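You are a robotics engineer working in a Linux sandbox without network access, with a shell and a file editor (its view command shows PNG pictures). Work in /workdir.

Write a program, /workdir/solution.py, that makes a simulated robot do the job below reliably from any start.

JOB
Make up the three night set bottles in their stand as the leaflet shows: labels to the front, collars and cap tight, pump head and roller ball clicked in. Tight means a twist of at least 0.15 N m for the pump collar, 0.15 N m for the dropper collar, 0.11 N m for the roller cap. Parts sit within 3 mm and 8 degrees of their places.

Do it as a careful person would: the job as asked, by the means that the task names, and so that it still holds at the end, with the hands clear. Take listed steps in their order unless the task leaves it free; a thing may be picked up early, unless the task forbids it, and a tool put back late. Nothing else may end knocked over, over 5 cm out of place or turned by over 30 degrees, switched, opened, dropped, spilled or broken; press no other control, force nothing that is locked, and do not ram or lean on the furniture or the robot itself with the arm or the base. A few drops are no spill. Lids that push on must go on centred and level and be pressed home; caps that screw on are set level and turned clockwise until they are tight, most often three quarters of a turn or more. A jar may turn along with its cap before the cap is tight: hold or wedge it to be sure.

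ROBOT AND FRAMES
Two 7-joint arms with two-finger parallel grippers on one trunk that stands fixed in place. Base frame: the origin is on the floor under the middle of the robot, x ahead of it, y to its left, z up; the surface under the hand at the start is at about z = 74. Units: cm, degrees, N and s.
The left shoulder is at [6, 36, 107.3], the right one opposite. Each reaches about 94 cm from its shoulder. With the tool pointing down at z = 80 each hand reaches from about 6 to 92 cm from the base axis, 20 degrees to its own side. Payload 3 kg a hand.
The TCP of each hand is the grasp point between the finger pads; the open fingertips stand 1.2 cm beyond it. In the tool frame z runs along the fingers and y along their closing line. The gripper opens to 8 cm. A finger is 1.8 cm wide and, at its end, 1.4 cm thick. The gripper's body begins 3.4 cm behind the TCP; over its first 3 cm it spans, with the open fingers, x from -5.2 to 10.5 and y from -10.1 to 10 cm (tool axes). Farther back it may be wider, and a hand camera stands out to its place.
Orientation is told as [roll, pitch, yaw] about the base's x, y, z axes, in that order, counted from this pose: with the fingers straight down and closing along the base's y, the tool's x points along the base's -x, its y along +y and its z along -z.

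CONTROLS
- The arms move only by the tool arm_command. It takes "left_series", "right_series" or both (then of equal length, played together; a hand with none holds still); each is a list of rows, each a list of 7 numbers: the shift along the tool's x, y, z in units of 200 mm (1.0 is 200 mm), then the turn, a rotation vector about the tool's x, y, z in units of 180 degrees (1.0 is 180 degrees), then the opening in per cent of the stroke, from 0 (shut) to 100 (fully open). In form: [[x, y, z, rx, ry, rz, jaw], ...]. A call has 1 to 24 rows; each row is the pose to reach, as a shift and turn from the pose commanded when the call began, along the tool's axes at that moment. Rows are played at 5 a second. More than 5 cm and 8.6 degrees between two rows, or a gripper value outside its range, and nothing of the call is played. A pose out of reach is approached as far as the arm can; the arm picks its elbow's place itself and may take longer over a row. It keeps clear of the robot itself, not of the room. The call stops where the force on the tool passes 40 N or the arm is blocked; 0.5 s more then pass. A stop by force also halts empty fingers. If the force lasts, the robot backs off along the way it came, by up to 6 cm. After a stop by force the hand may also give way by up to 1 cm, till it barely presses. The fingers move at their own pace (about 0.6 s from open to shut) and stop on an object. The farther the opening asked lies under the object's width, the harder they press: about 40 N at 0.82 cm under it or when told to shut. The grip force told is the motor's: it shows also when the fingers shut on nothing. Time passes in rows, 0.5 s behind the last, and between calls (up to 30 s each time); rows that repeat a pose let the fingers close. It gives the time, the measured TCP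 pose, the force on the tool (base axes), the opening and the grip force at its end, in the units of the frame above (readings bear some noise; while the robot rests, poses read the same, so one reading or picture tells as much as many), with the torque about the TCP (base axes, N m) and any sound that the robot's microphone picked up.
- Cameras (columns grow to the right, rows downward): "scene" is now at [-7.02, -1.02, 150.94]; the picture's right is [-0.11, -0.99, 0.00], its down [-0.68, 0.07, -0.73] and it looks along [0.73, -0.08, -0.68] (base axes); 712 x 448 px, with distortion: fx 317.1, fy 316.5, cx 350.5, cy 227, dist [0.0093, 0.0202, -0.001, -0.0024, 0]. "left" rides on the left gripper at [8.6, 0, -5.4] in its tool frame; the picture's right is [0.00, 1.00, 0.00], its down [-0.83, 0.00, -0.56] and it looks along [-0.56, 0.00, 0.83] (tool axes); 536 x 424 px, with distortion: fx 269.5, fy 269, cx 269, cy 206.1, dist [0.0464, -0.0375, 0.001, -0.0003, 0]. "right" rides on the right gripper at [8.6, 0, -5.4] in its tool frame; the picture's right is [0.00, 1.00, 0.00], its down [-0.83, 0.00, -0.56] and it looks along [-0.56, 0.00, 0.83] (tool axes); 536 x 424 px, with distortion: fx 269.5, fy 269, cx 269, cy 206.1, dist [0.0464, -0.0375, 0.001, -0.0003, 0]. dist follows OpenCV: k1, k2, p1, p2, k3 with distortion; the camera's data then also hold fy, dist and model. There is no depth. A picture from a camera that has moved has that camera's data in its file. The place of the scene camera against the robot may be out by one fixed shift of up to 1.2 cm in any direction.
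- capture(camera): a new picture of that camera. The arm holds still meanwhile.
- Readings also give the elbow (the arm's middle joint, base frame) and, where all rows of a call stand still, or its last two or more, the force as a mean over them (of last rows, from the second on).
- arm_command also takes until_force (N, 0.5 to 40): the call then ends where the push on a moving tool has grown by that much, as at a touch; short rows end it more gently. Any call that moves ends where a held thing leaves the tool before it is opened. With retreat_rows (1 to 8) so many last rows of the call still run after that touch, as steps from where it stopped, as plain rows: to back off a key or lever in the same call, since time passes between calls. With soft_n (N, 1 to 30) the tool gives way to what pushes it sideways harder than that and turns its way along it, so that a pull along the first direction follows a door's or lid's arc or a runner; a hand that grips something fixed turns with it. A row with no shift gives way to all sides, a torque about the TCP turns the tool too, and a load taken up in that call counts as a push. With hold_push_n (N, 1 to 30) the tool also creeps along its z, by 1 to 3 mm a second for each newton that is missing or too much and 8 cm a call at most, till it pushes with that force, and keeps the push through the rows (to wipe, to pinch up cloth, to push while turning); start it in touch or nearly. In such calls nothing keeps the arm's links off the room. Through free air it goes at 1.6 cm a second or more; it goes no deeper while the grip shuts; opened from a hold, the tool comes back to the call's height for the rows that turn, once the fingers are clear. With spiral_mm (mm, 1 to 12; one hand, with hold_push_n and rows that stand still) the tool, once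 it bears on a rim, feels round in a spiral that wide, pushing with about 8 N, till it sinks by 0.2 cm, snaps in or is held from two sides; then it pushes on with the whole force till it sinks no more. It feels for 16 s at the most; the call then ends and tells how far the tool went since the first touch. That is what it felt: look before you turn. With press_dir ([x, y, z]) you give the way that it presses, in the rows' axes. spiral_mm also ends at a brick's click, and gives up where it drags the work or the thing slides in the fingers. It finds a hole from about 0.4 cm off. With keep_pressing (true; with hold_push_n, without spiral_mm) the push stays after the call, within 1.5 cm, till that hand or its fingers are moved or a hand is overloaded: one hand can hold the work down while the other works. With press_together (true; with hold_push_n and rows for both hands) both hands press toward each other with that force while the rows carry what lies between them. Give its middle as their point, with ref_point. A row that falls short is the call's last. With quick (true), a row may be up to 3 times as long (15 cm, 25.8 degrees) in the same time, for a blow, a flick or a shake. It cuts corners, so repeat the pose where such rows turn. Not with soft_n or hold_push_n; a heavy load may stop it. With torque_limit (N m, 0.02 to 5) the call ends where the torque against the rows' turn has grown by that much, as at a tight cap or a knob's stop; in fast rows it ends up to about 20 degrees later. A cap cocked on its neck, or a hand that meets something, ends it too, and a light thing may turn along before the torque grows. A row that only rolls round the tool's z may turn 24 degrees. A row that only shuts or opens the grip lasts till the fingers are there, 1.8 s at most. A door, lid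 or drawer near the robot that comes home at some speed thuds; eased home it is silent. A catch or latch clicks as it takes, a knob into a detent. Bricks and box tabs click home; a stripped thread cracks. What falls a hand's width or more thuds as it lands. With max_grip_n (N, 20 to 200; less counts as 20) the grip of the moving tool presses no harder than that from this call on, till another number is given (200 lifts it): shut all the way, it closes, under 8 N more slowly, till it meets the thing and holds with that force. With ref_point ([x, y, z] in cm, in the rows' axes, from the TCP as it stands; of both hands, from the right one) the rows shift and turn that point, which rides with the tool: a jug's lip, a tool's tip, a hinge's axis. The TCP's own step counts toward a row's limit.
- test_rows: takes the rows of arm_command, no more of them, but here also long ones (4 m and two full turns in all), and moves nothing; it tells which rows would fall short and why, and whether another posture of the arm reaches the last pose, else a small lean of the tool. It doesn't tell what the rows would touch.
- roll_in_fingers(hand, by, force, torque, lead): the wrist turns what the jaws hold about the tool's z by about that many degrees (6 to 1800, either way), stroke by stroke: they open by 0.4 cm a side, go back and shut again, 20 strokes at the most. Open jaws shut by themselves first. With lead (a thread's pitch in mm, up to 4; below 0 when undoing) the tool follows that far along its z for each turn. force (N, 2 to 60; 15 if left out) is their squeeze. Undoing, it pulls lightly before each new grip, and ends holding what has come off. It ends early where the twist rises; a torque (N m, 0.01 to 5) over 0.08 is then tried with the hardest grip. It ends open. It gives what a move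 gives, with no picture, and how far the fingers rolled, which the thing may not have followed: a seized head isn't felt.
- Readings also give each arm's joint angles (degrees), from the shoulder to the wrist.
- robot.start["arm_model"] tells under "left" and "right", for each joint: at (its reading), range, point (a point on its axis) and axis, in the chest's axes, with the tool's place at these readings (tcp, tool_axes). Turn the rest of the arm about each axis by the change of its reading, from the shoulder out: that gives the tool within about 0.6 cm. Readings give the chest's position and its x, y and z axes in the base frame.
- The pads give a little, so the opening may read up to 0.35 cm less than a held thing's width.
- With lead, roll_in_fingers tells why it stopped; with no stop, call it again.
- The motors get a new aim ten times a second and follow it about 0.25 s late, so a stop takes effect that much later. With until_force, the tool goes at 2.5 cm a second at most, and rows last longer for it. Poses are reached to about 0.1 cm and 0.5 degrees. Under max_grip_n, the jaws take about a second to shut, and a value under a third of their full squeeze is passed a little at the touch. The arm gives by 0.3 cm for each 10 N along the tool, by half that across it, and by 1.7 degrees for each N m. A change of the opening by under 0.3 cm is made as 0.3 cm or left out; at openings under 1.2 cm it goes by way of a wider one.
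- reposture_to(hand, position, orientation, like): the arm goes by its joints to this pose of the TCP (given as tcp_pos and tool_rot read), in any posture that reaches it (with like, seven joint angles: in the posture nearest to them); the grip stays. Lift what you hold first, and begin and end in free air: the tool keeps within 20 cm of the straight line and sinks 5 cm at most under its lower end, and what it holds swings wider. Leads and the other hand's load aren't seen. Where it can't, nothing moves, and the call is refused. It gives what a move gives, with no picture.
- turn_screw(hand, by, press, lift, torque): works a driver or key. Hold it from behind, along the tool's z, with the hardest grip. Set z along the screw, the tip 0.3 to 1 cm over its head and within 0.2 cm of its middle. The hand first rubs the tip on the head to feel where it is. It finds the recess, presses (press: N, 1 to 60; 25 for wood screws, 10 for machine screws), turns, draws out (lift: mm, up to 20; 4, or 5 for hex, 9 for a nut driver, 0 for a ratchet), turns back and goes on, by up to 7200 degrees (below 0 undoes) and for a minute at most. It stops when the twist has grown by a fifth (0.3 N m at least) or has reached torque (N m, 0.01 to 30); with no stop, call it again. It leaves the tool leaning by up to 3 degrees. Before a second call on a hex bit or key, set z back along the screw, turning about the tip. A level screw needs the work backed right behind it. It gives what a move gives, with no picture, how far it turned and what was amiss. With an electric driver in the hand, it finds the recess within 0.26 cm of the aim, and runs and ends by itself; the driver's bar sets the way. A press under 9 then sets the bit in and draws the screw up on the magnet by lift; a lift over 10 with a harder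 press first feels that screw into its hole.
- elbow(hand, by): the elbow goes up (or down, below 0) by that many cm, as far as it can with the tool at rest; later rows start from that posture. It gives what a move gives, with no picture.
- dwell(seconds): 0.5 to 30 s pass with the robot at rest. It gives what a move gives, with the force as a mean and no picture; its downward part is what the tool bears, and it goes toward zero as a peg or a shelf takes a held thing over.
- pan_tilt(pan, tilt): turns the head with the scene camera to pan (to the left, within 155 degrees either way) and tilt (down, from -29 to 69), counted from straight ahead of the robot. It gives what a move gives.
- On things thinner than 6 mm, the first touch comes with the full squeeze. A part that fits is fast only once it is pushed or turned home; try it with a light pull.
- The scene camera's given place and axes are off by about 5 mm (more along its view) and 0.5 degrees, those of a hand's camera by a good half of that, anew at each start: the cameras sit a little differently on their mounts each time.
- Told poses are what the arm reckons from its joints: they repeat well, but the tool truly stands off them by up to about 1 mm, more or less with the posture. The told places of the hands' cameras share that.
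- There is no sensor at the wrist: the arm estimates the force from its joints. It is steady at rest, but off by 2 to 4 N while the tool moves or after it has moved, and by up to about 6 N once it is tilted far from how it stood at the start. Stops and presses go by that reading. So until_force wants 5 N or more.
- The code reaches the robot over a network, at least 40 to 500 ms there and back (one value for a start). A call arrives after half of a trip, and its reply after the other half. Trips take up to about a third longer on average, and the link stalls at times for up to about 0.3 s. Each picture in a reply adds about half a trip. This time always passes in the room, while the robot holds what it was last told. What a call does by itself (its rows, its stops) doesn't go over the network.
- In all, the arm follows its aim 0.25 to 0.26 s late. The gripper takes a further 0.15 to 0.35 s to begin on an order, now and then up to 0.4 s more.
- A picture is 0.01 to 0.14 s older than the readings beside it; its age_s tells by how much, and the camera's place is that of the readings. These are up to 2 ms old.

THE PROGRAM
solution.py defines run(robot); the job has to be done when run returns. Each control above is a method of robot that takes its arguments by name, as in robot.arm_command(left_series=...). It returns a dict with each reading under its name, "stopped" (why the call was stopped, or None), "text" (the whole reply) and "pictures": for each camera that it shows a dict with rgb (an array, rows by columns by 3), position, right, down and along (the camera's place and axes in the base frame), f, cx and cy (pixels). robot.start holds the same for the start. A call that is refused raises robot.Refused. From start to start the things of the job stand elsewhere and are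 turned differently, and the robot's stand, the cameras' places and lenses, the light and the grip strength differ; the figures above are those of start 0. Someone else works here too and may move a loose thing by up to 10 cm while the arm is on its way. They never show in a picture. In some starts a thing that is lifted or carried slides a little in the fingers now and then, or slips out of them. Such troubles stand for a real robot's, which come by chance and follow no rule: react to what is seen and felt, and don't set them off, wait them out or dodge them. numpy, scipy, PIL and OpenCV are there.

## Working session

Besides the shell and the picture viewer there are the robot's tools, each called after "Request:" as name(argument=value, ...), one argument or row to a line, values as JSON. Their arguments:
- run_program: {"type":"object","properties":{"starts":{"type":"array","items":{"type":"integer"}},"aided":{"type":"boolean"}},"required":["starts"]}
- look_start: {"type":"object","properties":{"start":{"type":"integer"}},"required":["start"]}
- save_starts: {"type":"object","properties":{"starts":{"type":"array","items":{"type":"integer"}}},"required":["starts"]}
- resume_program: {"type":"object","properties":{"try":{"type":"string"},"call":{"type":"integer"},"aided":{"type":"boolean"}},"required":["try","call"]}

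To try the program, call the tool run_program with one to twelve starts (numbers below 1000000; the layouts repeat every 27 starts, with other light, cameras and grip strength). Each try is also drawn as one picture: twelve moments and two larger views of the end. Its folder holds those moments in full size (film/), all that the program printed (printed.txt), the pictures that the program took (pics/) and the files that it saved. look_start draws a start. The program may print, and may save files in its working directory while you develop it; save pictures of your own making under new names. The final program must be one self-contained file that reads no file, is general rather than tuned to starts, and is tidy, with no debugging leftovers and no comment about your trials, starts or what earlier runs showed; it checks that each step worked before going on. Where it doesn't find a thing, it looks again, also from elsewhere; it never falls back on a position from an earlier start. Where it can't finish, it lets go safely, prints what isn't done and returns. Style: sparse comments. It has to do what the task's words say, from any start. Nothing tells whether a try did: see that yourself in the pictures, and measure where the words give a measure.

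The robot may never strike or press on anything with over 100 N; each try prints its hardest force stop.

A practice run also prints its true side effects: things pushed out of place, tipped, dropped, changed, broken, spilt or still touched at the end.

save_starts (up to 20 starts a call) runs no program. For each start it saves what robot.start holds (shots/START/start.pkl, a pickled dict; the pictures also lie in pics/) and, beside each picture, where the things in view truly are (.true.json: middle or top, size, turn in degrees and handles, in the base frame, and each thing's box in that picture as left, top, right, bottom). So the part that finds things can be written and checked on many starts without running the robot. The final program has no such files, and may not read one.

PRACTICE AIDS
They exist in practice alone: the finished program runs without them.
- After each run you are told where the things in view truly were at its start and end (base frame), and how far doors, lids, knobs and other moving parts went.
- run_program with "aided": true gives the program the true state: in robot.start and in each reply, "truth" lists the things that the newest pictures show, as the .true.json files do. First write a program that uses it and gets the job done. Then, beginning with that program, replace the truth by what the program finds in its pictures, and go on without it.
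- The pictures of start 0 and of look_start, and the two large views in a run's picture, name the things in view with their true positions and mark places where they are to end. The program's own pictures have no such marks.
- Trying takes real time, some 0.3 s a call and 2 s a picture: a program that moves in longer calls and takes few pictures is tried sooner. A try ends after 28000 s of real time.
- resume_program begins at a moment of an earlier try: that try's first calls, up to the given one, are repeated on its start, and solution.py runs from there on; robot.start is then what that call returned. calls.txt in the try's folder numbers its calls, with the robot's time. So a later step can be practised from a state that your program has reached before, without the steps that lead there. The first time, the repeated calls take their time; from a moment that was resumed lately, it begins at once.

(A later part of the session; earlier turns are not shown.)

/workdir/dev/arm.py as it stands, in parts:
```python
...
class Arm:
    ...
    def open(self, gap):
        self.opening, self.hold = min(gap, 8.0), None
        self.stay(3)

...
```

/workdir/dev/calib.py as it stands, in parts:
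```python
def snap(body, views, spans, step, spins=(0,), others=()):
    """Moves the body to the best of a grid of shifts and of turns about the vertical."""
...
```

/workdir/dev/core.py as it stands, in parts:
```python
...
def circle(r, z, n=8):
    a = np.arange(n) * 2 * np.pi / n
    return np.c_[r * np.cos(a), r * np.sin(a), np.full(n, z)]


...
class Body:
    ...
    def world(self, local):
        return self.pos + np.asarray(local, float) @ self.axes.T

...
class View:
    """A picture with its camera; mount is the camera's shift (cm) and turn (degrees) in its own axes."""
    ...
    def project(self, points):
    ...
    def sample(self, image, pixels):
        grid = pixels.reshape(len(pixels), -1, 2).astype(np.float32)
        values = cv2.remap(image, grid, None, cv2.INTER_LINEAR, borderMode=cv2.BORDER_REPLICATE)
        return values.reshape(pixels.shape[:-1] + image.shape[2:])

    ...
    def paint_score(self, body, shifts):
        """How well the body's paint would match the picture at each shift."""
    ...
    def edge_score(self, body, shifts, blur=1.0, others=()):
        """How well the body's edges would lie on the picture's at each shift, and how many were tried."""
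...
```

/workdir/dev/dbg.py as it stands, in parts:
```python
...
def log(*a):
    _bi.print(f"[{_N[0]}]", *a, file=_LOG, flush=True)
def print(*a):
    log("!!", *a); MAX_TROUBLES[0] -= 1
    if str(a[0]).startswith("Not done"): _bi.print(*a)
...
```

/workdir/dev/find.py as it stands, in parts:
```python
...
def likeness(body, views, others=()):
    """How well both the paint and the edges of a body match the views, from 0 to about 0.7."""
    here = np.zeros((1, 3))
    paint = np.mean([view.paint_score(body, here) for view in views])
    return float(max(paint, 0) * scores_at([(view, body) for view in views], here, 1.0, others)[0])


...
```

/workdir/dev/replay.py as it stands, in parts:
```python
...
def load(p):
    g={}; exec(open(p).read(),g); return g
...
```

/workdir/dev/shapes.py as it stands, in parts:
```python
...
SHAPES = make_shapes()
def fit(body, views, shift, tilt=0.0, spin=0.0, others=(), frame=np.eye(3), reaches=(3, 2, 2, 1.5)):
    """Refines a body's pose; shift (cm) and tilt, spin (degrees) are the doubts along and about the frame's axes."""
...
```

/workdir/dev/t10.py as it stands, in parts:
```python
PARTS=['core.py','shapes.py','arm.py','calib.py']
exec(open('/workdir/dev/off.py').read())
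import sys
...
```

```bash
cd /workdir/dev; cat shapes.py arm.py
```

```text
STAND_TOP, STAND_HALF, POCKET_FLOOR, TRAY_HALF, TRAY_FLOOR = 2.8, (10.0, 3.8), 0.8, (13.5, 8.0), 0.4
# pocket's place along the stand, half width, shoulder, neck radius, bore radius, height, label (half width, foot, top)
BOTTLES = {"lotion bottle": (-6.4, 1.9, 8.6, 1.2, 0.72, 10.0, (1.52, 2.37, 7.21)),
           "serum bottle": (0.0, 1.6, 6.6, 0.89, 0.57, 8.0, (1.22, 2.39, 6.03)),
           "eye gel bottle": (6.0, 1.3, 5.8, 0.79, 0.52, 7.2, (0.92, 2.37, 5.23))}
# outer radius, height, radius of the hole
CAPS = {"pump collar": (1.6, 1.75, 0.62), "dropper collar": (1.3, 1.8, 0.62), "roller cap": (1.2, 3.15, 0)}
# parts that stand in a holder: its height over the table and its radius
HOLDERS = {"pump stem": (8.4, 0.95), "pipette": (6.6, 0.8), "roller ball": (1.4, 0.95)}
ROUND = (*CAPS, *HOLDERS)
# In the leaflet's order: what each part goes on and how high it sits there, how far over that seat it meets it and
# a light touch may leave it, and the height, width and force of the grip on it.
Part = namedtuple("Part", "base seat entry rest grip width force")
PARTS = {"stand": Part(None, 0.0, 0.3, 0.0, 2.4, 2.9, 40),
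         "lotion bottle": Part("stand", POCKET_FLOOR, 2.0, 0.5, 7.2, 3.8, 30),
         "serum bottle": Part("stand", POCKET_FLOOR, 2.0, 0.5, 5.9, 3.2, 30),
         "eye gel bottle": Part("stand", POCKET_FLOOR, 2.0, 0.5, 5.0, 2.6, 30),
         "pump stem": Part("lotion bottle", 10.0, 7.8, 1.2, 1.5, 1.2, 30),
         "pump collar": Part("pump stem", -1.25, 1.2, 0.3, 1.6, 3.2, 20),
         "pump head": Part("pump stem", 1.5, 1.1, 0.45, 1.4, 1.8, 40),
         "pipette": Part("serum bottle", 8.0, 6.0, 0.3, 1.6, 1.2, 30),
         "dropper collar": Part("serum bottle", 6.75, 2.95, 0.75, 1.6, 2.6, 20),
         "roller ball": Part("eye gel bottle", 7.2, 0.8, 0.25, 1.5, 1.5, 40),
         "roller cap": Part("eye gel bottle", 6.0, 1.2, 0.7, 2.8, 2.4, 20)}
STAND_WALLS = (-3.05, 3.15)
# The hand in its tool frame: a finger, counted from its pad's face, and the body with its bracket and camera.
FINGER_BOXES = np.array([((-0.9, -0.03, -0.65), (0.9, 1.4, 0.9)), ((-0.9, 0.9, -1.6), (0.9, 2.1, -0.65)),
                         ((-1.0, 1.3, -2.4), (1.0, 2.8, -1.5)), ((-1.1, 1.4, -5), (1.1, 3.3, -2.3))])
PALM_BOXES = np.array([((-1.7, 0, -5), (1.7, 10.1, -3.4)), ((-2.4, 0, -15), (2.4, 10.1, -5)),
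                       ((-5.2, 0, -15), (0, 1.6, -4.3)), ((0, 0, -15), (10.5, 2.5, -4.5))])


def make_stand():
    s = Shape()
    hx, hy = STAND_HALF
    s.loop(rectangle(-hx + 0.02, hx - 0.02, -hy, hy, STAND_TOP), step=0.4)
    s.loop(front_rectangle(4.52, -hy, 0.89, 2.31), step=0.4)
    s.boxes.append((np.array([-hx, -hy, 0]), np.array([hx, hy, STAND_TOP])))
    for at, half, *_ in BOTTLES.values():
        pocket = half + 0.045
        s.loop(rectangle(at - pocket, at + pocket, -pocket, pocket, STAND_TOP))
    along = np.linspace(-9.2, 9.2, 7)
    s.spot("white", [(x, y, STAND_TOP) for x in along for y in (-2.9, 2.9)] + [(x, 0, STAND_TOP) for x in (-9.2, -3, 3, 8.7)])
    s.spot("white", [(x, y, STAND_TOP) for x in along for y in (-6, 6)]
           + [(x, y, STAND_TOP) for x in (-12, 12) for y in (-2, 0, 2)], -1)
    return s


def make_tray():
    s = Shape()
    hx, hy = TRAY_HALF
    for k in (1, -1):
        s.line((1 - hx, k * (hy - 0.15), 1.2), (hx - 1, k * (hy - 0.15), 1.2), 0.15, 0.6)
        s.line((k * (hx - 0.15), 1 - hy, 1.2), (k * (hx - 0.15), hy - 1, 1.2), 0.15, 0.6)
    for margin, weight in ((-0.9, 1), (0.9, -1)):
        x, y = hx + margin, hy + margin
        s.spot("teal", [(t * x, k * y, 1) for t in np.linspace(-0.85, 0.85, 7) for k in (1, -1)]
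               + [(k * x, t * y, 1) for t in np.linspace(-0.75, 0.75, 5) for k in (1, -1)], weight)
    return s


def make_bottle(half, shoulder, neck, bore, height, label, paint):
    s = Shape()
    s.block((-half + 0.015, -half + 0.015, 0), (half - 0.015, half - 0.015, shoulder), 0.25)
    s.rod(neck, shoulder, height - 0.04, rims=(False, True))
    s.ring(bore, height - 0.04)
    s.loop(front_rectangle(label[0], -half - 0.005, *label[1:]))
    s.spot(paint, np.vstack([circle(half - 0.25, shoulder), circle(neck - 0.15, height - 0.1), circle(half - 0.4, 0.5)]))
    s.spot(paint, circle(half * 1.4 + 1.3, shoulder), -0.5)
    return s


def make_shapes():
    """The things as the leaflet draws them: z up, the front along -y. Inserts count from their seating face."""
    shapes = {"stand": make_stand(), "tray": make_tray()}
    for (name, sizes), paint in zip(BOTTLES.items(), ("pink", "brown", "green")):
        shapes[name] = make_bottle(*sizes[1:], paint)
    for (name, (radius, height, hole)), paint in zip(CAPS.items(), ("gold", "white", "silver")):
        s = shapes[name] = Shape()
        s.rod(radius, 0, height)
        s.spot(paint, circle((radius + hole) / 2, height, 12) if hole
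               else np.vstack([circle(0.3, height, 6), circle(0.95, height)]))
        s.spot(paint, circle(radius + 1.0, height, 12), -0.7)
        if hole:
            s.ring(hole, height)
    s = shapes["pump stem"] = Shape()
    s.rod(1.14, 0, 0.2)
    s.rod(0.6, 0.2, 1.4, rims=(False, True))
    s.rod(0.28, 1.4, 2.6, rims=(False, True))
    s.rod(0.55, -3.0, 0, rims=(False, False))
    s.rod(0.17, -7.8, -3.5, rims=(False, False))
    s.spot("white", np.vstack([circle(0.85, 0.2), np.outer((0.6, 1.0, 1.4, 1.9, 2.3), UP)]))
    s.spot("white", circle(2.4, 0.8), -0.7)
    s = shapes["pipette"] = Shape()
    s.rod(0.83, 0, 0.12, rims=(True, False))
    s.rod(0.59, 0.12, 2.6, rims=(False, False))
    s.ring(0.001, 2.6, 0.59, n=8)
    s.rod(0.3, -5.2, 0, rims=(False, False))
    s.spot("black", np.vstack([circle(0.3, z, 4) for z in (0.4, 1.2, 2.0, 2.7)]))
    s.spot("black", circle(2.2, 1.6), -0.7)
    s = shapes["roller ball"] = Shape()
    s.rod(0.755, 0, 0.88)
    s.ring(0.45, 0.88)
    s.rod(0.52, -0.8, 0, rims=(True, False))
    s.spot("silver", np.vstack([circle(0.55, 0.8), [(0, 0, 1.1)]]))
    s.spot("silver", circle(1.2, 0.8, 12), -1)
    s = shapes["pump head"] = Shape()
    s.rod(0.9, 0, 1.72)
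    s.block((-0.35, -2.39, 1.15), (0.35, -0.8, 1.7), 0.08, 0.15)
    s.spot("crimson", circle(0.6, 1.6), 0.7)
    s.spot("crimson", [(0, y, 1.5) for y in (-1.3, -1.7, -2.1)], 0.3)
    for name, (height, radius) in HOLDERS.items():
        s = shapes[name + " holder"] = Shape()
        s.rod(radius, -height, -0.02)
    s = shapes["pad"] = Shape()
    for x, z, end in ((0.87, 0.85, 1.3), (0.87, -0.65, 0.83), (-0.87, -0.65, 0.83)):
        s.line((x, 0.25, z), (x, end, z), step=0.1)
    s.line((0.87, 0.93, -0.55), (0.87, 0.93, 0.75), step=0.1)
    s.line((0.87, 1.415, -0.45), (0.87, 1.415, 0.75), step=0.1)
    s = shapes["finger"] = Shape()
    s.boxes = list(FINGER_BOXES)
    return shapes


SHAPES = make_shapes()


def fit(body, views, shift, tilt=0.0, spin=0.0, others=(), frame=np.eye(3), reaches=(3, 2, 2, 1.5)):
    """Refines a body's pose; shift (cm) and tilt, spin (degrees) are the doubts along and about the frame's axes."""
    pos, axes = body.pos.copy(), body.axes.copy()

    def place(x):
        body.pos, body.axes = pos + frame @ x[:3], turn(frame @ x[3:]) @ axes

    spread = np.maximum(np.r_[np.broadcast_to(shift, 3), np.broadcast_to(tilt, 2), spin], 1e-4)
    return adjust(place, spread, [(view, body) for view in views], others, reaches)[1]


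class Trouble(Exception):
    pass


def tool_axes(yaw=0.0, pitch=0.0):
    return about_z(yaw) @ turn([0, pitch, 0]) @ TOOL_DOWN


def rotvec(matrix):
    return Rotation.from_matrix(matrix).as_rotvec(degrees=True)


class Hold:
    """How a gripped thing sits in the tool's frame."""

    def __init__(self, name, body, pos, axes):
        self.name, self.offset, self.axes = name, (body.pos - pos) @ axes, axes.T @ body.axes
        self.offset[1] *= name == "stand"

    def body(self, pos, axes):
        return Body(SHAPES[self.name], pos + axes @ self.offset, axes @ self.axes)

    def tool_pose(self, body):
        axes = body.axes @ self.axes.T
        return body.pos - axes @ self.offset, axes


class Arm:
    def __init__(self, robot, readings, side):
        self.robot, self.readings, self.side = robot, readings, side
        self.sign = 1 if side == "left" else -1
        self.opening, self.hold, self.sounds = 8.0, None, ""
        self.mount, self.level = np.zeros(6), TABLE
        self.eye_in_tool = (readings["pictures"][side]["position"] - self.pos) @ self.axes
        model = readings["arm_model"][side]
        shoulder, elbow, wrist = np.array(model["point"])[[1, 3, 5]]
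        self.shoulder = shoulder + readings["chest position"]
        self.span = np.linalg.norm(elbow - shoulder) + np.linalg.norm(wrist - elbow)
        hand, along = model["tcp"] - wrist, np.array(model["axis"][6])
        self.hand_length, self.hand_offset = abs(hand @ along), np.linalg.norm(np.cross(hand, along))

    pos = property(lambda self: np.array(self.readings[self.side + "_tcp_pos"], float))
    force = property(lambda self: np.array(self.readings[self.side + "_ft_force"], float))
    gap = property(lambda self: self.readings[self.side + "_finger_gap"])
    yaw = property(lambda self: self.wrist_yaw(self.pos, self.axes))
    load = property(lambda self: self.hold.body(self.pos, self.axes))

    @property
    def axes(self):
        return Rotation.from_euler("xyz", self.readings[self.side + "_tool_rot"], degrees=True).as_matrix() @ TOOL_DOWN

    def middle_yaw(self, pos):
        return math.degrees(math.atan2(pos[1] - self.shoulder[1], pos[0] - self.shoulder[0])) - 45 * self.sign

    def wrist_yaw(self, pos, axes):
        """The tool's yaw, counted the way round that the wrist can get there."""
        middle = self.middle_yaw(pos)
        return middle + wrap(math.degrees(math.atan2(-axes[0, 1], axes[1, 1])) - middle)

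    def wrist_room(self, pos, axes):
        return 145 - abs(self.wrist_yaw(pos, axes) - self.middle_yaw(pos))

    def reach(self, pos, axes=TOOL_DOWN):
        """How much farther the arm could stretch at this pose."""
        way = (pos - self.shoulder) @ axes - self.hand_length * UP
        return self.span - math.hypot(way[2], math.hypot(*way[:2]) - self.hand_offset)

    def drawn_in(self, pos, axes):
        return pos + unit((self.shoulder - pos) * (1, 1, 0)) * max(1.5 - self.reach(pos, axes), 0) * 1.1

    def call(self, control, **arguments):
        try:
            reply = getattr(self.robot, control)(**arguments)
        except self.robot.Refused as refusal:
            raise Trouble(f"a call was refused: {refusal}") from refusal
        self.readings.update(reply)
        self.sounds += str(reply.get("heard") or "")
        if self.hold and self.gap < 0.3:
            name, self.hold = self.hold.name, None
            raise Trouble(f"the {name} slipped out of the fingers")
        return reply

    def play_rows(self, rows, **options):
        jaw = float(np.clip(self.opening / 0.08, 0, 100))
        return self.call("arm_command", **{self.side + "_series": [[*map(float, row), jaw] for row in rows]}, **options)

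    def play(self, steps, **options):
        """Plays (shift, turn) steps given in base axes, counted from the pose last commanded."""
        axes = self.axes
        return self.play_rows([np.r_[shift @ axes / 20, spin @ axes / 180] for shift, spin in steps], **options)

    def stay(self, rows=2, **options):
        return self.play_rows(np.zeros((rows, 6)), **options)

    def roll(self, angle, step, **options):
        """Turns about the tool's own axis; clockwise from above where the angle is positive."""
        n = math.ceil(abs(angle) / step + 0.01)
        return self.play_rows([(0, 0, 0, 0, 0, angle * (i + 1) / n / 180) for i in range(n)], **options)

    def shift(self, shift, step=1.0, **options):
        n = int(np.clip(math.ceil(np.linalg.norm(shift) / step), 1, 24))
        return self.play([(shift * (i + 1) / n, np.zeros(3)) for i in range(n)], **options)

    def move(self, pos, axes=None, step=4.0, **options):
        axes = self.axes if axes is None else axes
        shift, spin = pos - self.pos, rotvec(axes @ self.axes.T)
        swing = self.wrist_yaw(pos, axes) - self.yaw
        n = math.ceil(max(np.linalg.norm(shift) / step, max(np.linalg.norm(spin), abs(swing)) / 7.5) * 1.3 + 0.01)
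        if n > 24:
            self.move(self.pos + shift / 2, about_z(swing / 2) @ self.axes, step, **options)
            return self.move(pos, axes, step, **options)
        t = np.arange(1, n + 1) / n
        t = t - 0.3 * np.sin(2 * np.pi * t) / (2 * np.pi)
        reply = self.play([(shift * k, spin * k) for k in t], **options)
        if reply["stopped"]:
            self.stay(3)
            raise Trouble(f"the {self.side} arm was stopped: {reply['stopped']}")

    def settle(self, pos, axes, point=np.zeros(3), within=0.03):
        """Hops till a point of the tool stands where the pose wants it; the arm ignores smaller steps."""
        goal = pos + axes @ point
        for attempt in range(8):
            miss, spin = goal - self.pos - self.axes @ point, rotvec(axes @ self.axes.T)
            if np.linalg.norm(miss) > 1.5 or np.linalg.norm(spin) > 5:
                raise Trouble(f"the {self.side} arm doesn't get to its place")
            askew = np.linalg.norm(spin) > 0.5 and attempt < 3
            if np.linalg.norm(miss[:2]) < within + 0.004 * attempt and abs(miss[2]) < 0.12 and not askew:
                break
            spin = spin * askew
            shift = miss * (0.7 if np.linalg.norm(miss) < 0.15 else 1) - np.cross(np.radians(spin), self.axes @ point)
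            self.play([(shift + 0.25 * UP, spin + UP * askew), (shift, spin)])

    def touch_down(self, z, force=6):
        """Lowers the tool to a little under z, or till it bears on something."""
        if self.pos[2] - z > 2 and self.shift(UP * (z + 1.2 - self.pos[2]), 0.3, until_force=force)["stopped"]:
            self.shift(0.2 * UP)
        for _ in range(4):
            if self.pos[2] < z - 0.25 or self.shift(UP * max(z - 0.5 - self.pos[2], -2.4), 0.1, until_force=force)["stopped"]:
                break

    def ease(self):
        """Takes back a push that is left on the tool."""
        if self.force[2] > 6:
            self.shift(UP * (self.force[2] - 3) / 18, 0.3)

    def open(self, gap):
        self.opening, self.hold = min(gap, 8.0), None
        self.stay(3)

    def grip(self, force):
        self.opening = 0.0
        self.stay(4, max_grip_n=force)

    def fingers(self, shape):
        return [Body(SHAPES[shape], self.pos + self.axes[:, 1] * k * self.gap / 2, self.axes * (1, k, 1)) for k in (1, -1)]

    def look(self):
        picture = self.call("capture", camera=self.side)["pictures"][self.side]
        blockers = self.fingers("finger") + ([self.load] if self.hold else [])
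        view = View(dict(picture, position=self.pos + self.axes @ self.eye_in_tool), self.mount, blockers)
        view.pads = self.fingers("pad")
        return view

    def pose_to_see(self, point, distance, yaw, pitch=0.0):
        axes = tool_axes(yaw, pitch)
        return self.drawn_in(point - axes @ (np.array([-0.45, 0, 0.893]) * distance + self.eye_in_tool), axes), axes


def box_distance(points, boxes):
    return np.linalg.norm(np.maximum(np.maximum(boxes[:, :1] - points, points - boxes[:, 1:]), 0), axis=2).min(0)


class Obstacles:
    def __init__(self, bodies, floor):
        self.points = np.vstack([body.world(body.shape.surface) for body in bodies] + [np.zeros(3)])
        self.floor = floor

    def room(self, pos, axes, gap, hold=None):
        """The least distance from the hand, and from what it holds, to these things; at most 3 cm."""
        points = self.points[np.linalg.norm(self.points[:, :2] - pos[:2], axis=1) < 16]
        fingers = FINGER_BOXES + (0, gap / 2, 0)
        fingers[0, 1, 2] = 1.2
        boxes, local = np.vstack([fingers, PALM_BOXES]), (points - pos) @ axes
        local[:, 1] = np.abs(local[:, 1])
        distance = box_distance(local, boxes)
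        if hold:
            body = hold.body(pos, axes)
            distance = np.minimum(distance, box_distance((points - body.pos) @ body.axes, body.shape.bounds[None]))
        lowest = pos[2] + (boxes * axes[2]).min(1).sum(1).min()
        return min(np.min(distance, initial=3.0), 10 * (lowest - self.floor))
```

```bash
cd /workdir; ls runs/092_start98 | head; ls runs/092_start98/pics | wc -l; ls runs/092_start98/pics | grep png | tail -50 | tr '\n' ' '; cat runs/092_start98/printed.txt | head -30; cat runs/092_start98/pics/346_left.json; cat dev/mont.py; cat dev/off.py; cat dev/calib.py; cat dev/mk.sh
```

```text
calls.txt
film
film.png
pics
printed.txt
solution.py
232
243_left.png 245_left.png 247_left.png 250_left.png 252_left.png 254_left.png 256_left.png 258_left.png 260_left.png 263_left.png 265_left.png 267_left.png 269_left.png 271_left.png 273_left.png 275_left.png 278_left.png 280_left.png 282_left.png 284_left.png 286_left.png 288_left.png 290_left.png 293_left.png 295_left.png 297_left.png 299_left.png 301_left.png 303_left.png 305_left.png 308_left.png 310_left.png 312_left.png 314_left.png 316_left.png 318_left.png 321_left.png 323_left.png 325_left.png 327_left.png 329_left.png 331_left.png 333_left.png 335_left.png 338_left.png 340_left.png 342_left.png 344_left.png 346_left.png 348_left.png the pump stem is no longer where it was
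the pump collar is no longer where it was
the pump collar is no longer where it was
the pump collar is no longer where it was
the pump collar is no longer where it was
the pump collar is no longer where it was
the pump collar is no longer where it was
Not done: pump collar, pump head, pipette, dropper collar, roller ball, roller cap
{"position": [63.87, 31.86, 90.21], "right": [0.7061, 0.7081, -0.0009], "down": [0.5866, -0.5844, 0.5606], "along": [0.3964, -0.3964, -0.8281], "f": 269.5, "cx": 269.0, "cy": 206.1, "fy": 269.0, "dist": [0.0464, -0.0375, 0.001, -0.0003, 0], "model": "radial", "age_s": 0.033}import sys,cv2,numpy as np
def mont(files,out,cols=3,scale=1.0,crop=None,gamma=1.0):
    ims=[]
    for f in files:
        im=cv2.imread(f) if isinstance(f,str) else f
        if crop: im=im[crop[1]:crop[3],crop[0]:crop[2]]
        if gamma!=1: im=(255*(im/255.)**gamma).astype(np.uint8)
        im=cv2.resize(im,None,fx=scale,fy=scale,interpolation=cv2.INTER_CUBIC)
        if isinstance(f,str): cv2.putText(im,f.split('/')[-1][:-4],(4,14),0,0.5,(0,255,255),1)
        ims.append(im)
    h=max(i.shape[0] for i in ims); w=max(i.shape[1] for i in ims)
    W=np.zeros((h*((len(ims)+cols-1)//cols),w*cols,3),np.uint8)
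    for k,i in enumerate(ims): W[k//cols*h:k//cols*h+i.shape[0],k%cols*w:k%cols*w+i.shape[1]]=i
    cv2.imwrite(out,W)
if __name__=='__main__':
    import argparse
    a=argparse.ArgumentParser(); a.add_argument('f',nargs='+'); a.add_argument('-o',default='/workdir/m.png'); a.add_argument('-c',type=int,default=3); a.add_argument('-s',type=float,default=1); a.add_argument('-g',type=float,default=1); a.add_argument('--crop',type=int,nargs=4)
    a=a.parse_args(); mont(a.f,a.o,a.c,a.s,a.crop,a.g)
# offline loader of program parts
import pickle,glob,os,sys,time
exec(''.join(open('/workdir/dev/'+f).read() for f in FILES))
from lv import loadv
from mont import mont
np.set_printoptions(suppress=True,linewidth=200,precision=3)
class FakeArm(Arm):
    def __init__(s,st,side,mount=None,eye=(8.6,0,-5.4)): s.hold=None; s.readings=st; s.side=side; s.sign=1 if side=='left' else -1; s.mount=np.zeros(6) if mount is None else mount; s.eye_in_tool=np.array(eye)
    def call(s,c,**k): return {'pictures':{s.side:s.pic}}
def getview(run,n,mount=None):
    run=sorted(glob.glob('/workdir/runs/'+(run[:-1] if run.endswith('/') else run+'*')))[0]
    p,st,side,m,eye=loadv(run,n); a=FakeArm(st,side,m if mount is None else mount,eye); a.pic=p; v=a.look(); v.arm=a; return v
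def oldview(f,side,mount=None):
    p,tr,st=pickle.load(open(f,'rb')); st['truth']=tr; a=FakeArm(st,side,mount); a.pic=p; v=a.look(); v.arm=a; return v
NAMES={'bottle stand':'stand','dropper pipette':'pipette'}
def truths(st):
    t=st['truth']; out={}
    for x in (t if isinstance(t,list) else t['things']):
        n=NAMES.get(x['name'],x['name']); p=np.array(x['centre'],float); p[2]=x['foot_top_z'][0]; R=about_z(x['yaw'])
        if n=='pump head': p+=R@[0,.75,0]
        p[2]+={'pump stem':7.8,'pipette':6.0,'roller ball':.8}.get(n,0); out[n]=Body(SHAPES.get(n),p,R)
    return out
def draw(view,bodies,others=(),scale=3,crop=None,gamma=.7):
    im=(255*(view.rgb[...,::-1]/255.)**gamma).astype(np.uint8)
    im=cv2.resize(im,None,fx=scale,fy=scale,interpolation=cv2.INTER_CUBIC); allp=[np.zeros((0,2))]
    for b in bodies:
        i,px,n=view.edges_of(b,others); allp.append(px)
        for q in px: cv2.circle(im,tuple(np.round(((q+.5)*scale-.5)*8).astype(int)),6,(0,255,255),-1,cv2.LINE_AA,3)
    if crop:
        a=np.vstack(allp); c=(a.min(0)+a.max(0))/2 if len(a) else view.size/2
        x,y=np.clip(c-np.array(crop)/2,0,view.size-crop).astype(int)
        im=im[y*scale:(y+crop[1])*scale,x*scale:(x+crop[0])*scale]
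    return cv2.rotate(im,cv2.ROTATE_180)


def snap(body, views, spans, step, spins=(0,), others=()):
    """Moves the body to the best of a grid of shifts and of turns about the vertical."""
    shifts, best = grid(spans, step), (-1, None, None)
    pixel = np.linalg.norm(body.pos - views[0].eye) / views[0].focal[0]
    blur = float(np.clip(round(step / pixel) / 2, 1, 4))
    for spin in spins:
        trial = Body(body.shape, body.pos, about_z(spin) @ body.axes)
        scores = scores_at([(view, trial) for view in views], shifts, blur, [other for other in others if other is not body])
        if scores.max() > best[0]:
            best = scores.max(), trial.pos + shifts[scores.argmax()], trial.axes
    _, body.pos, body.axes = best


def angles(span, step):
    return np.arange(-span, span + 1e-6, step)


def calibrate_on_pads(arm, view):
    """Finds where the camera really sits from the open fingers in its picture."""
    bare = view.bare()
    bare.mount(np.zeros(6))
    shifts, pairs = grid((0.9, 0.9, 1.1), 0.06), [(bare, pad) for pad in view.pads]
    scores = scores_at(pairs, -shifts @ bare.axes, 1.0)
    start = np.r_[shifts[scores.argmax()], 0, 0, 0]
    x, _ = adjust(lambda x: bare.mount(start + np.r_[x, 0, 0, 0]), [0.3] * 3, pairs, (), (3, 2, 2, 1.5))
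    arm.mount = start + np.r_[x, 0, 0, 0]


def calibrate_on_stand(arm, views, stand):
    """Refines the camera's mount and the stand's pose together, from views round the stand."""
    bare = [view.bare() for view in views]
    pos, axes, start = stand.pos.copy(), stand.axes.copy(), arm.mount.copy()

    def place(x):
        for view in views + bare:
            view.mount(start + x[:6])
        stand.pos, stand.axes = pos + x[6:9], about_z(x[9]) @ axes

    pairs = [(view, stand) for view in views] + [(view, pad) for view in bare for pad in view.pads]
    x, share = adjust(place, [0.3] * 3 + [0.4] * 3 + [0.5] * 3 + [3], pairs, (), (6, 4, 4, 3, 3, 2, 2, 1.5))
    arm.mount = start + x[:6]
    return share
#!/bin/bash
cd /workdir/dev; ./build.sh core.py shapes.py arm.py calib.py find.py bench.py job.py "$@"
```

```bash
cd /workdir; P=runs/092_start98/pics; python dev/mont.py $P/346_left.png $P/348_left.png $P/333_left.png $P/335_left.png $P/338_left.png $P/342_left.png -c 3; head -40 runs/092_start98/calls.txt | cut -c1-150; tail -25 runs/092_start98/calls.txt | cut -c1-150
```

```text
1 3.5 s arm_command
2 6.3 s arm_command
3 6.5 s capture
4 10.6 s arm_command
5 10.9 s capture
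6 13.7 s arm_command
7 14.0 s capture
8 18.5 s arm_command
9 18.8 s capture
10 23.1 s arm_command
11 23.4 s capture
12 27.6 s arm_command
13 27.9 s capture
14 33.0 s arm_command
15 33.4 s capture
16 43.1 s arm_command
17 47.1 s arm_command
18 47.5 s capture
19 50.3 s arm_command
20 50.6 s capture
21 55.1 s arm_command
22 55.4 s capture
23 59.3 s arm_command
24 59.6 s capture
25 63.8 s arm_command
26 64.1 s capture
27 69.2 s arm_command
28 69.5 s capture
29 80.2 s arm_command
30 83.8 s arm_command
31 88.8 s arm_command
32 89.1 s capture
33 91.9 s arm_command
34 92.2 s capture
35 95.2 s arm_command
36 95.5 s capture
37 98.8 s arm_command
38 99.2 s capture
39 101.4 s arm_command
40 101.7 s capture
280 583.5 s arm_command
281 583.7 s capture
282 586.9 s arm_command
283 587.2 s capture
284 589.8 s arm_command
285 590.1 s capture
286 592.9 s arm_command
287 593.2 s capture
288 597.7 s arm_command
289 598.0 s capture
290 603.8 s arm_command
291 604.1 s capture
292 606.9 s arm_command
293 607.2 s capture
294 611.8 s arm_command
295 612.1 s capture
296 619.0 s arm_command
297 619.4 s capture
298 622.7 s arm_command
299 623.0 s capture
300 626.3 s arm_command
301 626.6 s capture
302 629.7 s arm_command
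303 630.0 s capture
304 634.2 s arm_command
```

View /workdir/m.png

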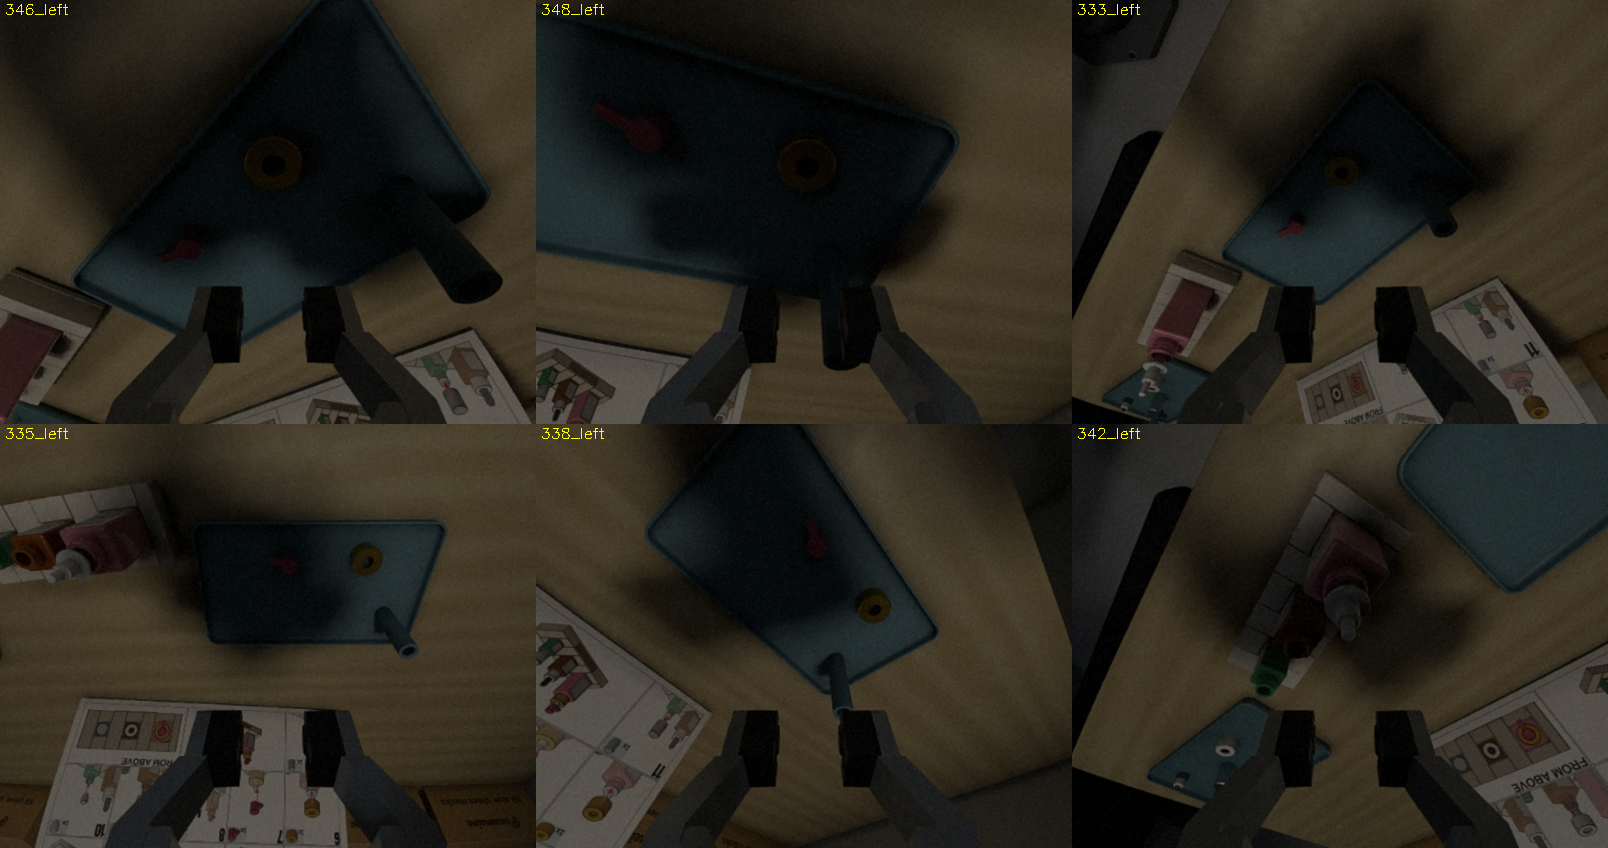

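```bash
cd /workdir; cat > dev/t37.py <<'EOF'
import json,sys
FILES=['core.py','shapes.py','arm.py','calib.py','find.py','bench.py']
exec(open('/workdir/dev/off.py').read())
def pview(run,n,side='left'):
    f=f'/workdir/runs/{run}/pics/{n:03d}_{side}'
    p=json.load(open(f+'.json')); p['rgb']=cv2.imread(f+'.png')[...,::-1]
    return View(p,np.zeros(6))
if __name__=='__main__':
  for n in (346,348,333,335,338):
    v=pview('092_start98',n)
    b=Body(SHAPES['pump collar'],(69.0,26.9,74.4),np.eye(3))
    snap(b,[v],(1.2,1.2,0),.1); sh=fit(b,[v],(.3,.3,.05))
    here=np.zeros((1,3))
    px=v.project(b.world(circle(1.1,1.75,12))); rgb=v.sample(v.rgb.astype(np.float32),px[None]).mean((0,1))
    l=np.log(rgb+6)
    print(n,b.pos,'share %.2f paint %.2f edge %.2f like %.2f'%(sh,v.paint_score(b,here)[0],v.edge_score(b,here)[0][0],likeness(b,[v])),rgb,l[0]-l[1],l[2]-l[1],np.percentile(v.rgb,(1,50,95,99)))
EOF
cd dev; python t37.py; cat lv.py; cat dbg.py
```

```text
346 [68.698 27.279 74.406] share 0.42 paint 0.42 edge 0.46 like 0.19 [15.47   9.513  1.71 ] 0.32498264 -0.69920325 [ 0. 27. 74. 87.]
348 [68.488 26.96  74.403] share 0.48 paint 0.42 edge 0.40 like 0.17 [11.647  6.939  0.817] 0.31030893 -0.6408448 [ 0. 31. 71. 84.]
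333 [68.678 27.314 74.402] share 0.76 paint 0.63 edge 0.49 like 0.31 [16.81  11.124  2.928] 0.28671098 -0.65132046 [ 0. 39. 76. 88.]
335 [68.365 27.155 74.4  ] share 0.93 paint 0.95 edge 0.63 like 0.59 [36.743 26.191  5.151] 0.28352547 -1.0601709 [ 2. 44. 83. 91.]
338 [68.47  26.654 74.399] share 0.93 paint 0.94 edge 0.65 like 0.61 [32.812 23.333  3.779] 0.28001213 -1.0984623 [ 2. 37. 78. 87.]
import sys,pickle,glob,numpy as np,cv2
from mont import mont
def loadv(run,n):
    p,st,side,mount,eye=pickle.load(open(f'{run}/v{n:04d}.pkl','rb')); p['rgb']=cv2.imdecode(p['rgb'],1); return p,st,side,mount,eye
if __name__=='__main__':
    import argparse
    a=argparse.ArgumentParser(); a.add_argument('run'); a.add_argument('n',nargs='+',type=int); a.add_argument('-c',type=int,default=4); a.add_argument('-s',type=float,default=1.5); a.add_argument('-g',type=float,default=.65); a.add_argument('--crop',type=int,nargs=4,default=[130,40,410,330]); a.add_argument('-o',default='/workdir/m.png')
    a=a.parse_args(); run=sorted(glob.glob('/workdir/runs/'+a.run+'*'))[0]; ims=[]
    for n in a.n:
        im=cv2.rotate(loadv(run,n)[0]['rgb'][...,::-1],cv2.ROTATE_180)[a.crop[1]:a.crop[3],a.crop[0]:a.crop[2]].copy(); cv2.putText(im,str(n),(3,12),0,.4,(0,255,255)); ims.append(im)
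    mont(ims,a.o,a.c,a.s,gamma=a.g)


import pickle as _pk, time as _time, builtins as _bi
np.set_printoptions(suppress=True, linewidth=200, precision=2)
_LOG = open("log.txt", "w")
_N = [0]
_TR = {}
_JOB = [None]; _TZ = [0]
NAMES={'bottle stand':'stand','dropper pipette':'pipette','left serum tray':'left tray','right serum tray':'right tray'}
def log(*a):
    _bi.print(f"[{_N[0]}]", *a, file=_LOG, flush=True)
def print(*a):
    log("!!", *a); MAX_TROUBLES[0] -= 1
    if str(a[0]).startswith("Not done"): _bi.print(*a)
def seed_truth(t):
    t = t or []
    for x in (t if isinstance(t, list) else t["things"]): _TR[NAMES.get(x["name"], x["name"])] = dict(x, n=_N[0])
_call = Arm.call
class Abort(BaseException): pass
LIMIT = [2700]; _T0 = []; MAX_TROUBLES = [8]
def _dcall(self, control, **k):
    _N[0] += 1
    if not _T0: _T0.append(self.readings["t"])
    if self.readings["t"] - _T0[0] > LIMIT[0] or MAX_TROUBLES[0] < 0: raise Abort()
    try: r = _call(self, control, **k)
    except Trouble as e: log("  CALL FAILED", control, e); raise
    seed_truth(r.get("truth"))
    if "torque_limit" in k: _TZ[0] = self.readings[self.side + "_ft_torque"][2]
    opts = {a: b for a, b in k.items() if not a.endswith("_series")}
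    extra = [l for l in r["text"].split("\n") if not l.startswith(("t:", "left_", "right_", "chest", "head pan", "left joints", "right joints", "pictures"))]
    if control != "capture":
        log(f"  {r['t']:.0f}s {self.side[0]} {control[:4]}{len(k.get(self.side + '_series', []))} {opts or ''} p{self.pos} r{r[self.side + '_tool_rot']} F{r[self.side + '_ft_force']} Tz{r[self.side + '_ft_torque'][2]} g{self.gap}/{r[self.side + '_grasp_force']}", *extra)
    else:
        p = r["pictures"][k["camera"]]; j = _JOB[0]
        state = dict(things={n: (b.pos, b.axes) for n, b in j.things.items()}, mounted=list(j.mounted), hold=self.hold and (self.hold.name, self.hold.offset, self.hold.axes), level=self.level)
        _pk.dump((dict(p, rgb=cv2.imencode(".png", p["rgb"])[1]), dict({a: b for a, b in self.readings.items() if a not in ("pictures", "text", "arm_model")}, state=state), self.side, self.mount, self.eye_in_tool), open(f"v{_N[0]:04d}.pkl", "wb"))
        log("  capture", k["camera"])
    return r
Arm.call = _dcall
def truth_body(name):
    t = _TR[name]; p = np.array(t["centre"], float); R = about_z(t["yaw"])
    p[2] -= {"stand": 1.4, "lotion bottle": 5, "serum bottle": 4, "eye gel bottle": 3.6, "pump collar": .9, "dropper collar": .9, "roller cap": 1.6, "pump head": .9, "pump stem": -2.6, "pipette": -1.4, "roller ball": .3}.get(name, p[2] - 74)
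    if name == "pump head": p += R @ [0, .75, 0]
    return Body(None, p, R)
def err(name, body):
    if name not in _TR or body is None: return f"{None if body is None else body.pos}"
    t = truth_body(name)
    return f"{body.pos} e{body.pos - t.pos}" + ("" if name in ROUND else f" eyaw {wrap(body.yaw - t.yaw):.1f}") + f" tilt {body.tilt:.1f}/{_TR[name].get('tilt')}" + (" STALE" if _TR[name]["n"] < _N[0] - 3 else "")
_LAST = {}
def _note(fname):
    f = globals()[fname]
    def g(*a, **k):
        r = f(*a, **k); _LAST.setdefault(fname, []).append(round(float(r), 2)); return r
    globals()[fname] = g
for _f in ("fit", "likeness", "calibrate_on_stand"): _note(_f)
def _hook(cls, m, after=None):
    f = getattr(cls, m, None)
    if f is None: return
    def g(self, *a, **k):
        names = [x for x in a if isinstance(x, str)]; saved = dict(_LAST); _LAST.clear()
        if after is None: log("==", m, *names)
        try: r = f(self, *a, **k)
        except Trouble:
            if after: log("-- FAILED", m, *names, {a: b[-4:] for a, b in _LAST.items()})
            raise
        if after: log("--", m, *names, after(self, r, *a), *[f"{a[:4]}{b[-4:]}" for a, b in _LAST.items()])
        _LAST.clear(); _LAST.update(saved)
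        return r
    setattr(cls, m, g)
for _m in ("survey", "bring_stand_near", "fit_part", "search", "let_go", "screw", "start_thread", "level_cap", "true_nozzle", "click_in", "press_again", "put_down", "stand_up"): _hook(Job, _m)
_hook(Job, "calibrate", lambda j, r, a: f"{a.side} {a.mount} {err('stand', j.stand)}")
_hook(Job, "find_things", lambda j, r, a, c, v: "".join(f"\n     {n} {j.scores.get(n, 0):.2f} {err(n, b)}" for n, b in j.things.items() if apart(b.pos, c) < 20 and 'holder' not in n))
_hook(Job, "measure", lambda j, r, a, n: err(n, j.things[n]))
_hook(Job, "still_there", lambda j, r, n, v: r)
_hook(Job, "find_stand", lambda j, r, a: err("stand", j.stand))
_hook(Job, "track_stand", lambda j, r, *a: f"{r} {err('stand', j.stand)}")
_hook(Job, "inspect", lambda j, r, a, n: " | ".join(f"{m[:7]} {err(m, j.things[m])}" for m in j.mounted if m == bottle_of(n)))
_hook(Job, "check_load", lambda j, r, a, v: f"{a.hold.name} {r} {err(a.hold.name, a.load)}")
_hook(Job, "lower", lambda j, r, a, g, rest: f"{a.hold.name} left {a.load.pos[2] - g.pos[2]:.2f} {a.load.pos - g.pos}")
_hook(Job, "sits", lambda j, r, a, n, *x: f"{r} miss {j.things[n].pos - j.seat_of(n).pos} yaw {wrap(j.things[n].yaw - j.stand.yaw):.1f} {err(n, j.things[n])} {_t(n)}")
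def _t(n): t = _TR.get(n, {}); return f"true {t.get('centre')} y{t.get('yaw')} t{t.get('tilt')}"
def _tt(a):
    return (f"rel {(_TR['pump stem']['yaw'] - _TR['lotion bottle']['yaw']) % 22.5} " if _TR else "") + " | ".join(f"{_TR[n]['centre'][2]} y{_TR[n]['yaw']} t{_TR[n]['tilt']}" for n in ("pump collar", "pump stem", "lotion bottle") if n in _TR)
_hook(Job, "feel_collar", lambda j, r, a: f"{r:.2f}")
_hook(Job, "see_collar", lambda j, r, a: f"{r and round(r, 2)} {_tt(a)}")
_hook(Job, "let_slip_in", lambda j, r, a, h, s: f"{h:.2f} {s:.1f} {r} {a.sounds}")
_hook(Job, "stroke", lambda j, r, a, n, *x: f"{x} {r[0]:.0f} {r[1]} Tz {_TZ[0]} {a.sounds} before: {_t(n)}")
_hook(Job, "turn_home", lambda j, r, a, n: f"{r} turned {j.turned:.0f}")
_hook(Job, "pick", lambda j, r, a, n, g: f"{a.side} yaw {a.yaw:.0f} pitch {math.degrees(math.asin(a.axes[2, 0])):.0f} gap {a.gap}")
_init = Job.__init__
def _dinit(self, robot):
    _init(self, robot); _JOB[0] = self; seed_truth(robot.start.get("truth"))
Job.__init__ = _dinit
_run = run
def run(robot):
    try: _run(robot)
    except Abort: log("ABORTED"); _bi.print("ABORTED")
    except Exception as e:
        import traceback; log(traceback.format_exc()); _bi.print("CRASH", repr(e)[:200])
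    log("END", *[f"\n  {n} {t['centre']} y{t['yaw']} t{t.get('tilt')}" for n, t in _TR.items()])
```

```bash
cd /workdir; cat > dev/t38.py <<'EOF'
import glob,cv2,numpy as np,re
for r in sorted(glob.glob('/workdir/runs/09[012]_*')):
    out=[]
    for side in ('left','right','scene'):
        fs=sorted(glob.glob(r+f'/pics/*_{side}.png'))[:12]
        if not fs: out.append('-'); continue
        ims=[cv2.imread(f)[...,1].astype(np.float32) for f in fs]
        p=[np.percentile(i,90) for i in ims]
        nz=np.median([np.median(np.abs(i-cv2.blur(i,(3,3)))) for i in ims])
        out.append('%s p90 %3.0f..%3.0f nz %.1f'%(side[0],min(p),max(p),nz))
    print(r.split('/')[-1],*out)
EOF
python dev/t38.py; grep -h -- "-- .*measure" runs/08[6-9]*/log.txt runs/09*/log.txt | sed -E 's/.*measure ([a-z]+ ?[a-z]* ?[a-z]*).*(fit.*)/\1 \2/' | awk '{print}' | grep -i -E "FAILED|'fit'" | head -30;  grep -h -- "-- measure" runs/08[6-9]*/log.txt runs/09*/log.txt | head -3
```

```text
090_start66 l p90 117..135 nz 1.3 - -
091_start78 l p90 119..152 nz 0.7 r p90 140..195 nz 1.1 s p90 104..105 nz 0.6
091_start79 l p90 112..152 nz 0.4 r p90 117..175 nz 1.1 s p90 114..116 nz 0.6
091_start80 l p90 127..174 nz 0.9 r p90 132..153 nz 0.8 s p90 116..116 nz 0.6
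091_start81 l p90 125..160 nz 0.6 r p90 116..154 nz 1.3 s p90 121..122 nz 0.6
091_start82 l p90 108..153 nz 0.6 r p90 115..156 nz 1.3 s p90 128..136 nz 1.0
091_start83 l p90 143..179 nz 0.7 r p90 110..149 nz 0.6 s p90 120..120 nz 0.8
091_start84 l p90 111..149 nz 1.1 r p90 118..147 nz 1.2 s p90 104..104 nz 0.9
091_start85 l p90 118..171 nz 1.2 r p90 114..152 nz 0.7 s p90 113..117 nz 0.8
091_start86 l p90 150..199 nz 0.8 r p90 136..173 nz 0.6 s p90 116..121 nz 0.7
091_start87 l p90 123..184 nz 0.7 r p90 121..171 nz 0.8 s p90 128..128 nz 0.6
091_start88 l p90 123..162 nz 1.1 r p90 128..175 nz 0.6 s p90 112..114 nz 1.1
091_start89 l p90 148..189 nz 0.8 r p90 131..192 nz 1.3 s p90 125..128 nz 0.9
092_start100 l p90 128..178 nz 0.6 r p90 137..175 nz 0.6 s p90 115..117 nz 0.4
092_start101 l p90 140..164 nz 1.0 r p90 125..160 nz 0.6 s p90 118..121 nz 1.3
092_start90 l p90 134..165 nz 1.0 r p90 132..156 nz 1.2 s p90 135..135 nz 0.9
092_start91 l p90 102..128 nz 1.3 r p90 136..204 nz 1.0 s p90 107..108 nz 1.3
092_start92 l p90 115..172 nz 1.2 r p90 126..156 nz 1.1 s p90  79.. 80 nz 1.3
092_start93 l p90 128..167 nz 0.4 r p90 119..157 nz 0.7 s p90 115..122 nz 1.1
092_start94 l p90 123..157 nz 0.7 r p90 132..169 nz 0.6 s p90 115..118 nz 0.9
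092_start95 l p90 116..153 nz 0.8 r p90 142..173 nz 0.7 s p90 120..124 nz 1.1
092_start96 l p90 131..171 nz 0.8 r p90 144..183 nz 1.3 s p90 128..131 nz 1.3
092_start97 l p90 123..158 nz 0.4 r p90 153..186 nz 1.6 s p90 115..119 nz 1.3
092_start98 l p90  58.. 83 nz 1.1 r p90 116..142 nz 0.6 s p90 105..110 nz 1.0
092_start99 l p90 127..164 nz 0.9 r p90 109..149 nz 1.2 s p90 119..131 nz 0.7
[64] -- measure lotion bottle [76.3  23.44 74.48] e[-0.   -0.06  0.08] eyaw 0.5 tilt 0.0/0 fit[0.72] like[0.39]
[96] -- measure serum bottle [ 77.06 -25.57  74.4 ] e[0.06 0.03 0.  ] eyaw 1.2 tilt 0.0/0 fit[0.68] like[0.36]
[128] -- measure eye gel bottle [76.94 12.96 74.49] e[ 0.04 -0.04  0.09] eyaw 0.0 tilt 0.0/0 fit[0.8] like[0.45]
```

Request:
save_starts(
  starts=[1000,1001,1002,1003,1004,1005,1006,1007,1008,1009,1010,1011,1012,1013,1014,1015,1016,1017,1018,1019],
)

```text
shots/1000: start.pkl, pics/000_scene.true.json, pics/000_right.true.json, pics/000_left.true.json
shots/1001: start.pkl, pics/000_scene.true.json, pics/000_right.true.json, pics/000_left.true.json
shots/1002: start.pkl, pics/000_scene.true.json, pics/000_right.true.json, pics/000_left.true.json
shots/1003: start.pkl, pics/000_scene.true.json, pics/000_right.true.json, pics/000_left.true.json
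shots/1004: start.pkl, pics/000_scene.true.json, pics/000_right.true.json, pics/000_left.true.json
shots/1005: start.pkl, pics/000_scene.true.json, pics/000_right.true.json, pics/000_left.true.json
shots/1006: start.pkl, pics/000_scene.true.json, pics/000_right.true.json, pics/000_left.true.json
shots/1007: start.pkl, pics/000_scene.true.json, pics/000_right.true.json, pics/000_left.true.json
shots/1008: start.pkl, pics/000_scene.true.json, pics/000_right.true.json, pics/000_left.true.json
shots/1009: start.pkl, pics/000_scene.true.json, pics/000_right.true.json, pics/000_left.true.json
shots/1010: start.pkl, pics/000_scene.true.json, pics/000_right.true.json, pics/000_left.true.json
shots/1011: start.pkl, pics/000_scene.true.json, pics/000_right.true.json, pics/000_left.true.json
shots/1012: start.pkl, pics/000_scene.true.json, pics/000_right.true.json, pics/000_left.true.json
shots/1013: start.pkl, pics/000_scene.true.json, pics/000_right.true.json, pics/000_left.true.json
shots/1014: start.pkl, pics/000_scene.true.json, pics/000_right.true.json, pics/000_left.true.json
shots/1015: start.pkl, pics/000_scene.true.json, pics/000_right.true.json, pics/000_left.true.json
shots/1016: start.pkl, pics/000_scene.true.json, pics/000_right.true.json, pics/000_left.true.json
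shots/1017: start.pkl, pics/000_scene.true.json, pics/000_right.true.json, pics/000_left.true.json
shots/1018: start.pkl, pics/000_scene.true.json, pics/000_right.true.json, pics/000_left.true.json
shots/1019: start.pkl, pics/000_scene.true.json, pics/000_right.true.json, pics/000_left.true.json
```

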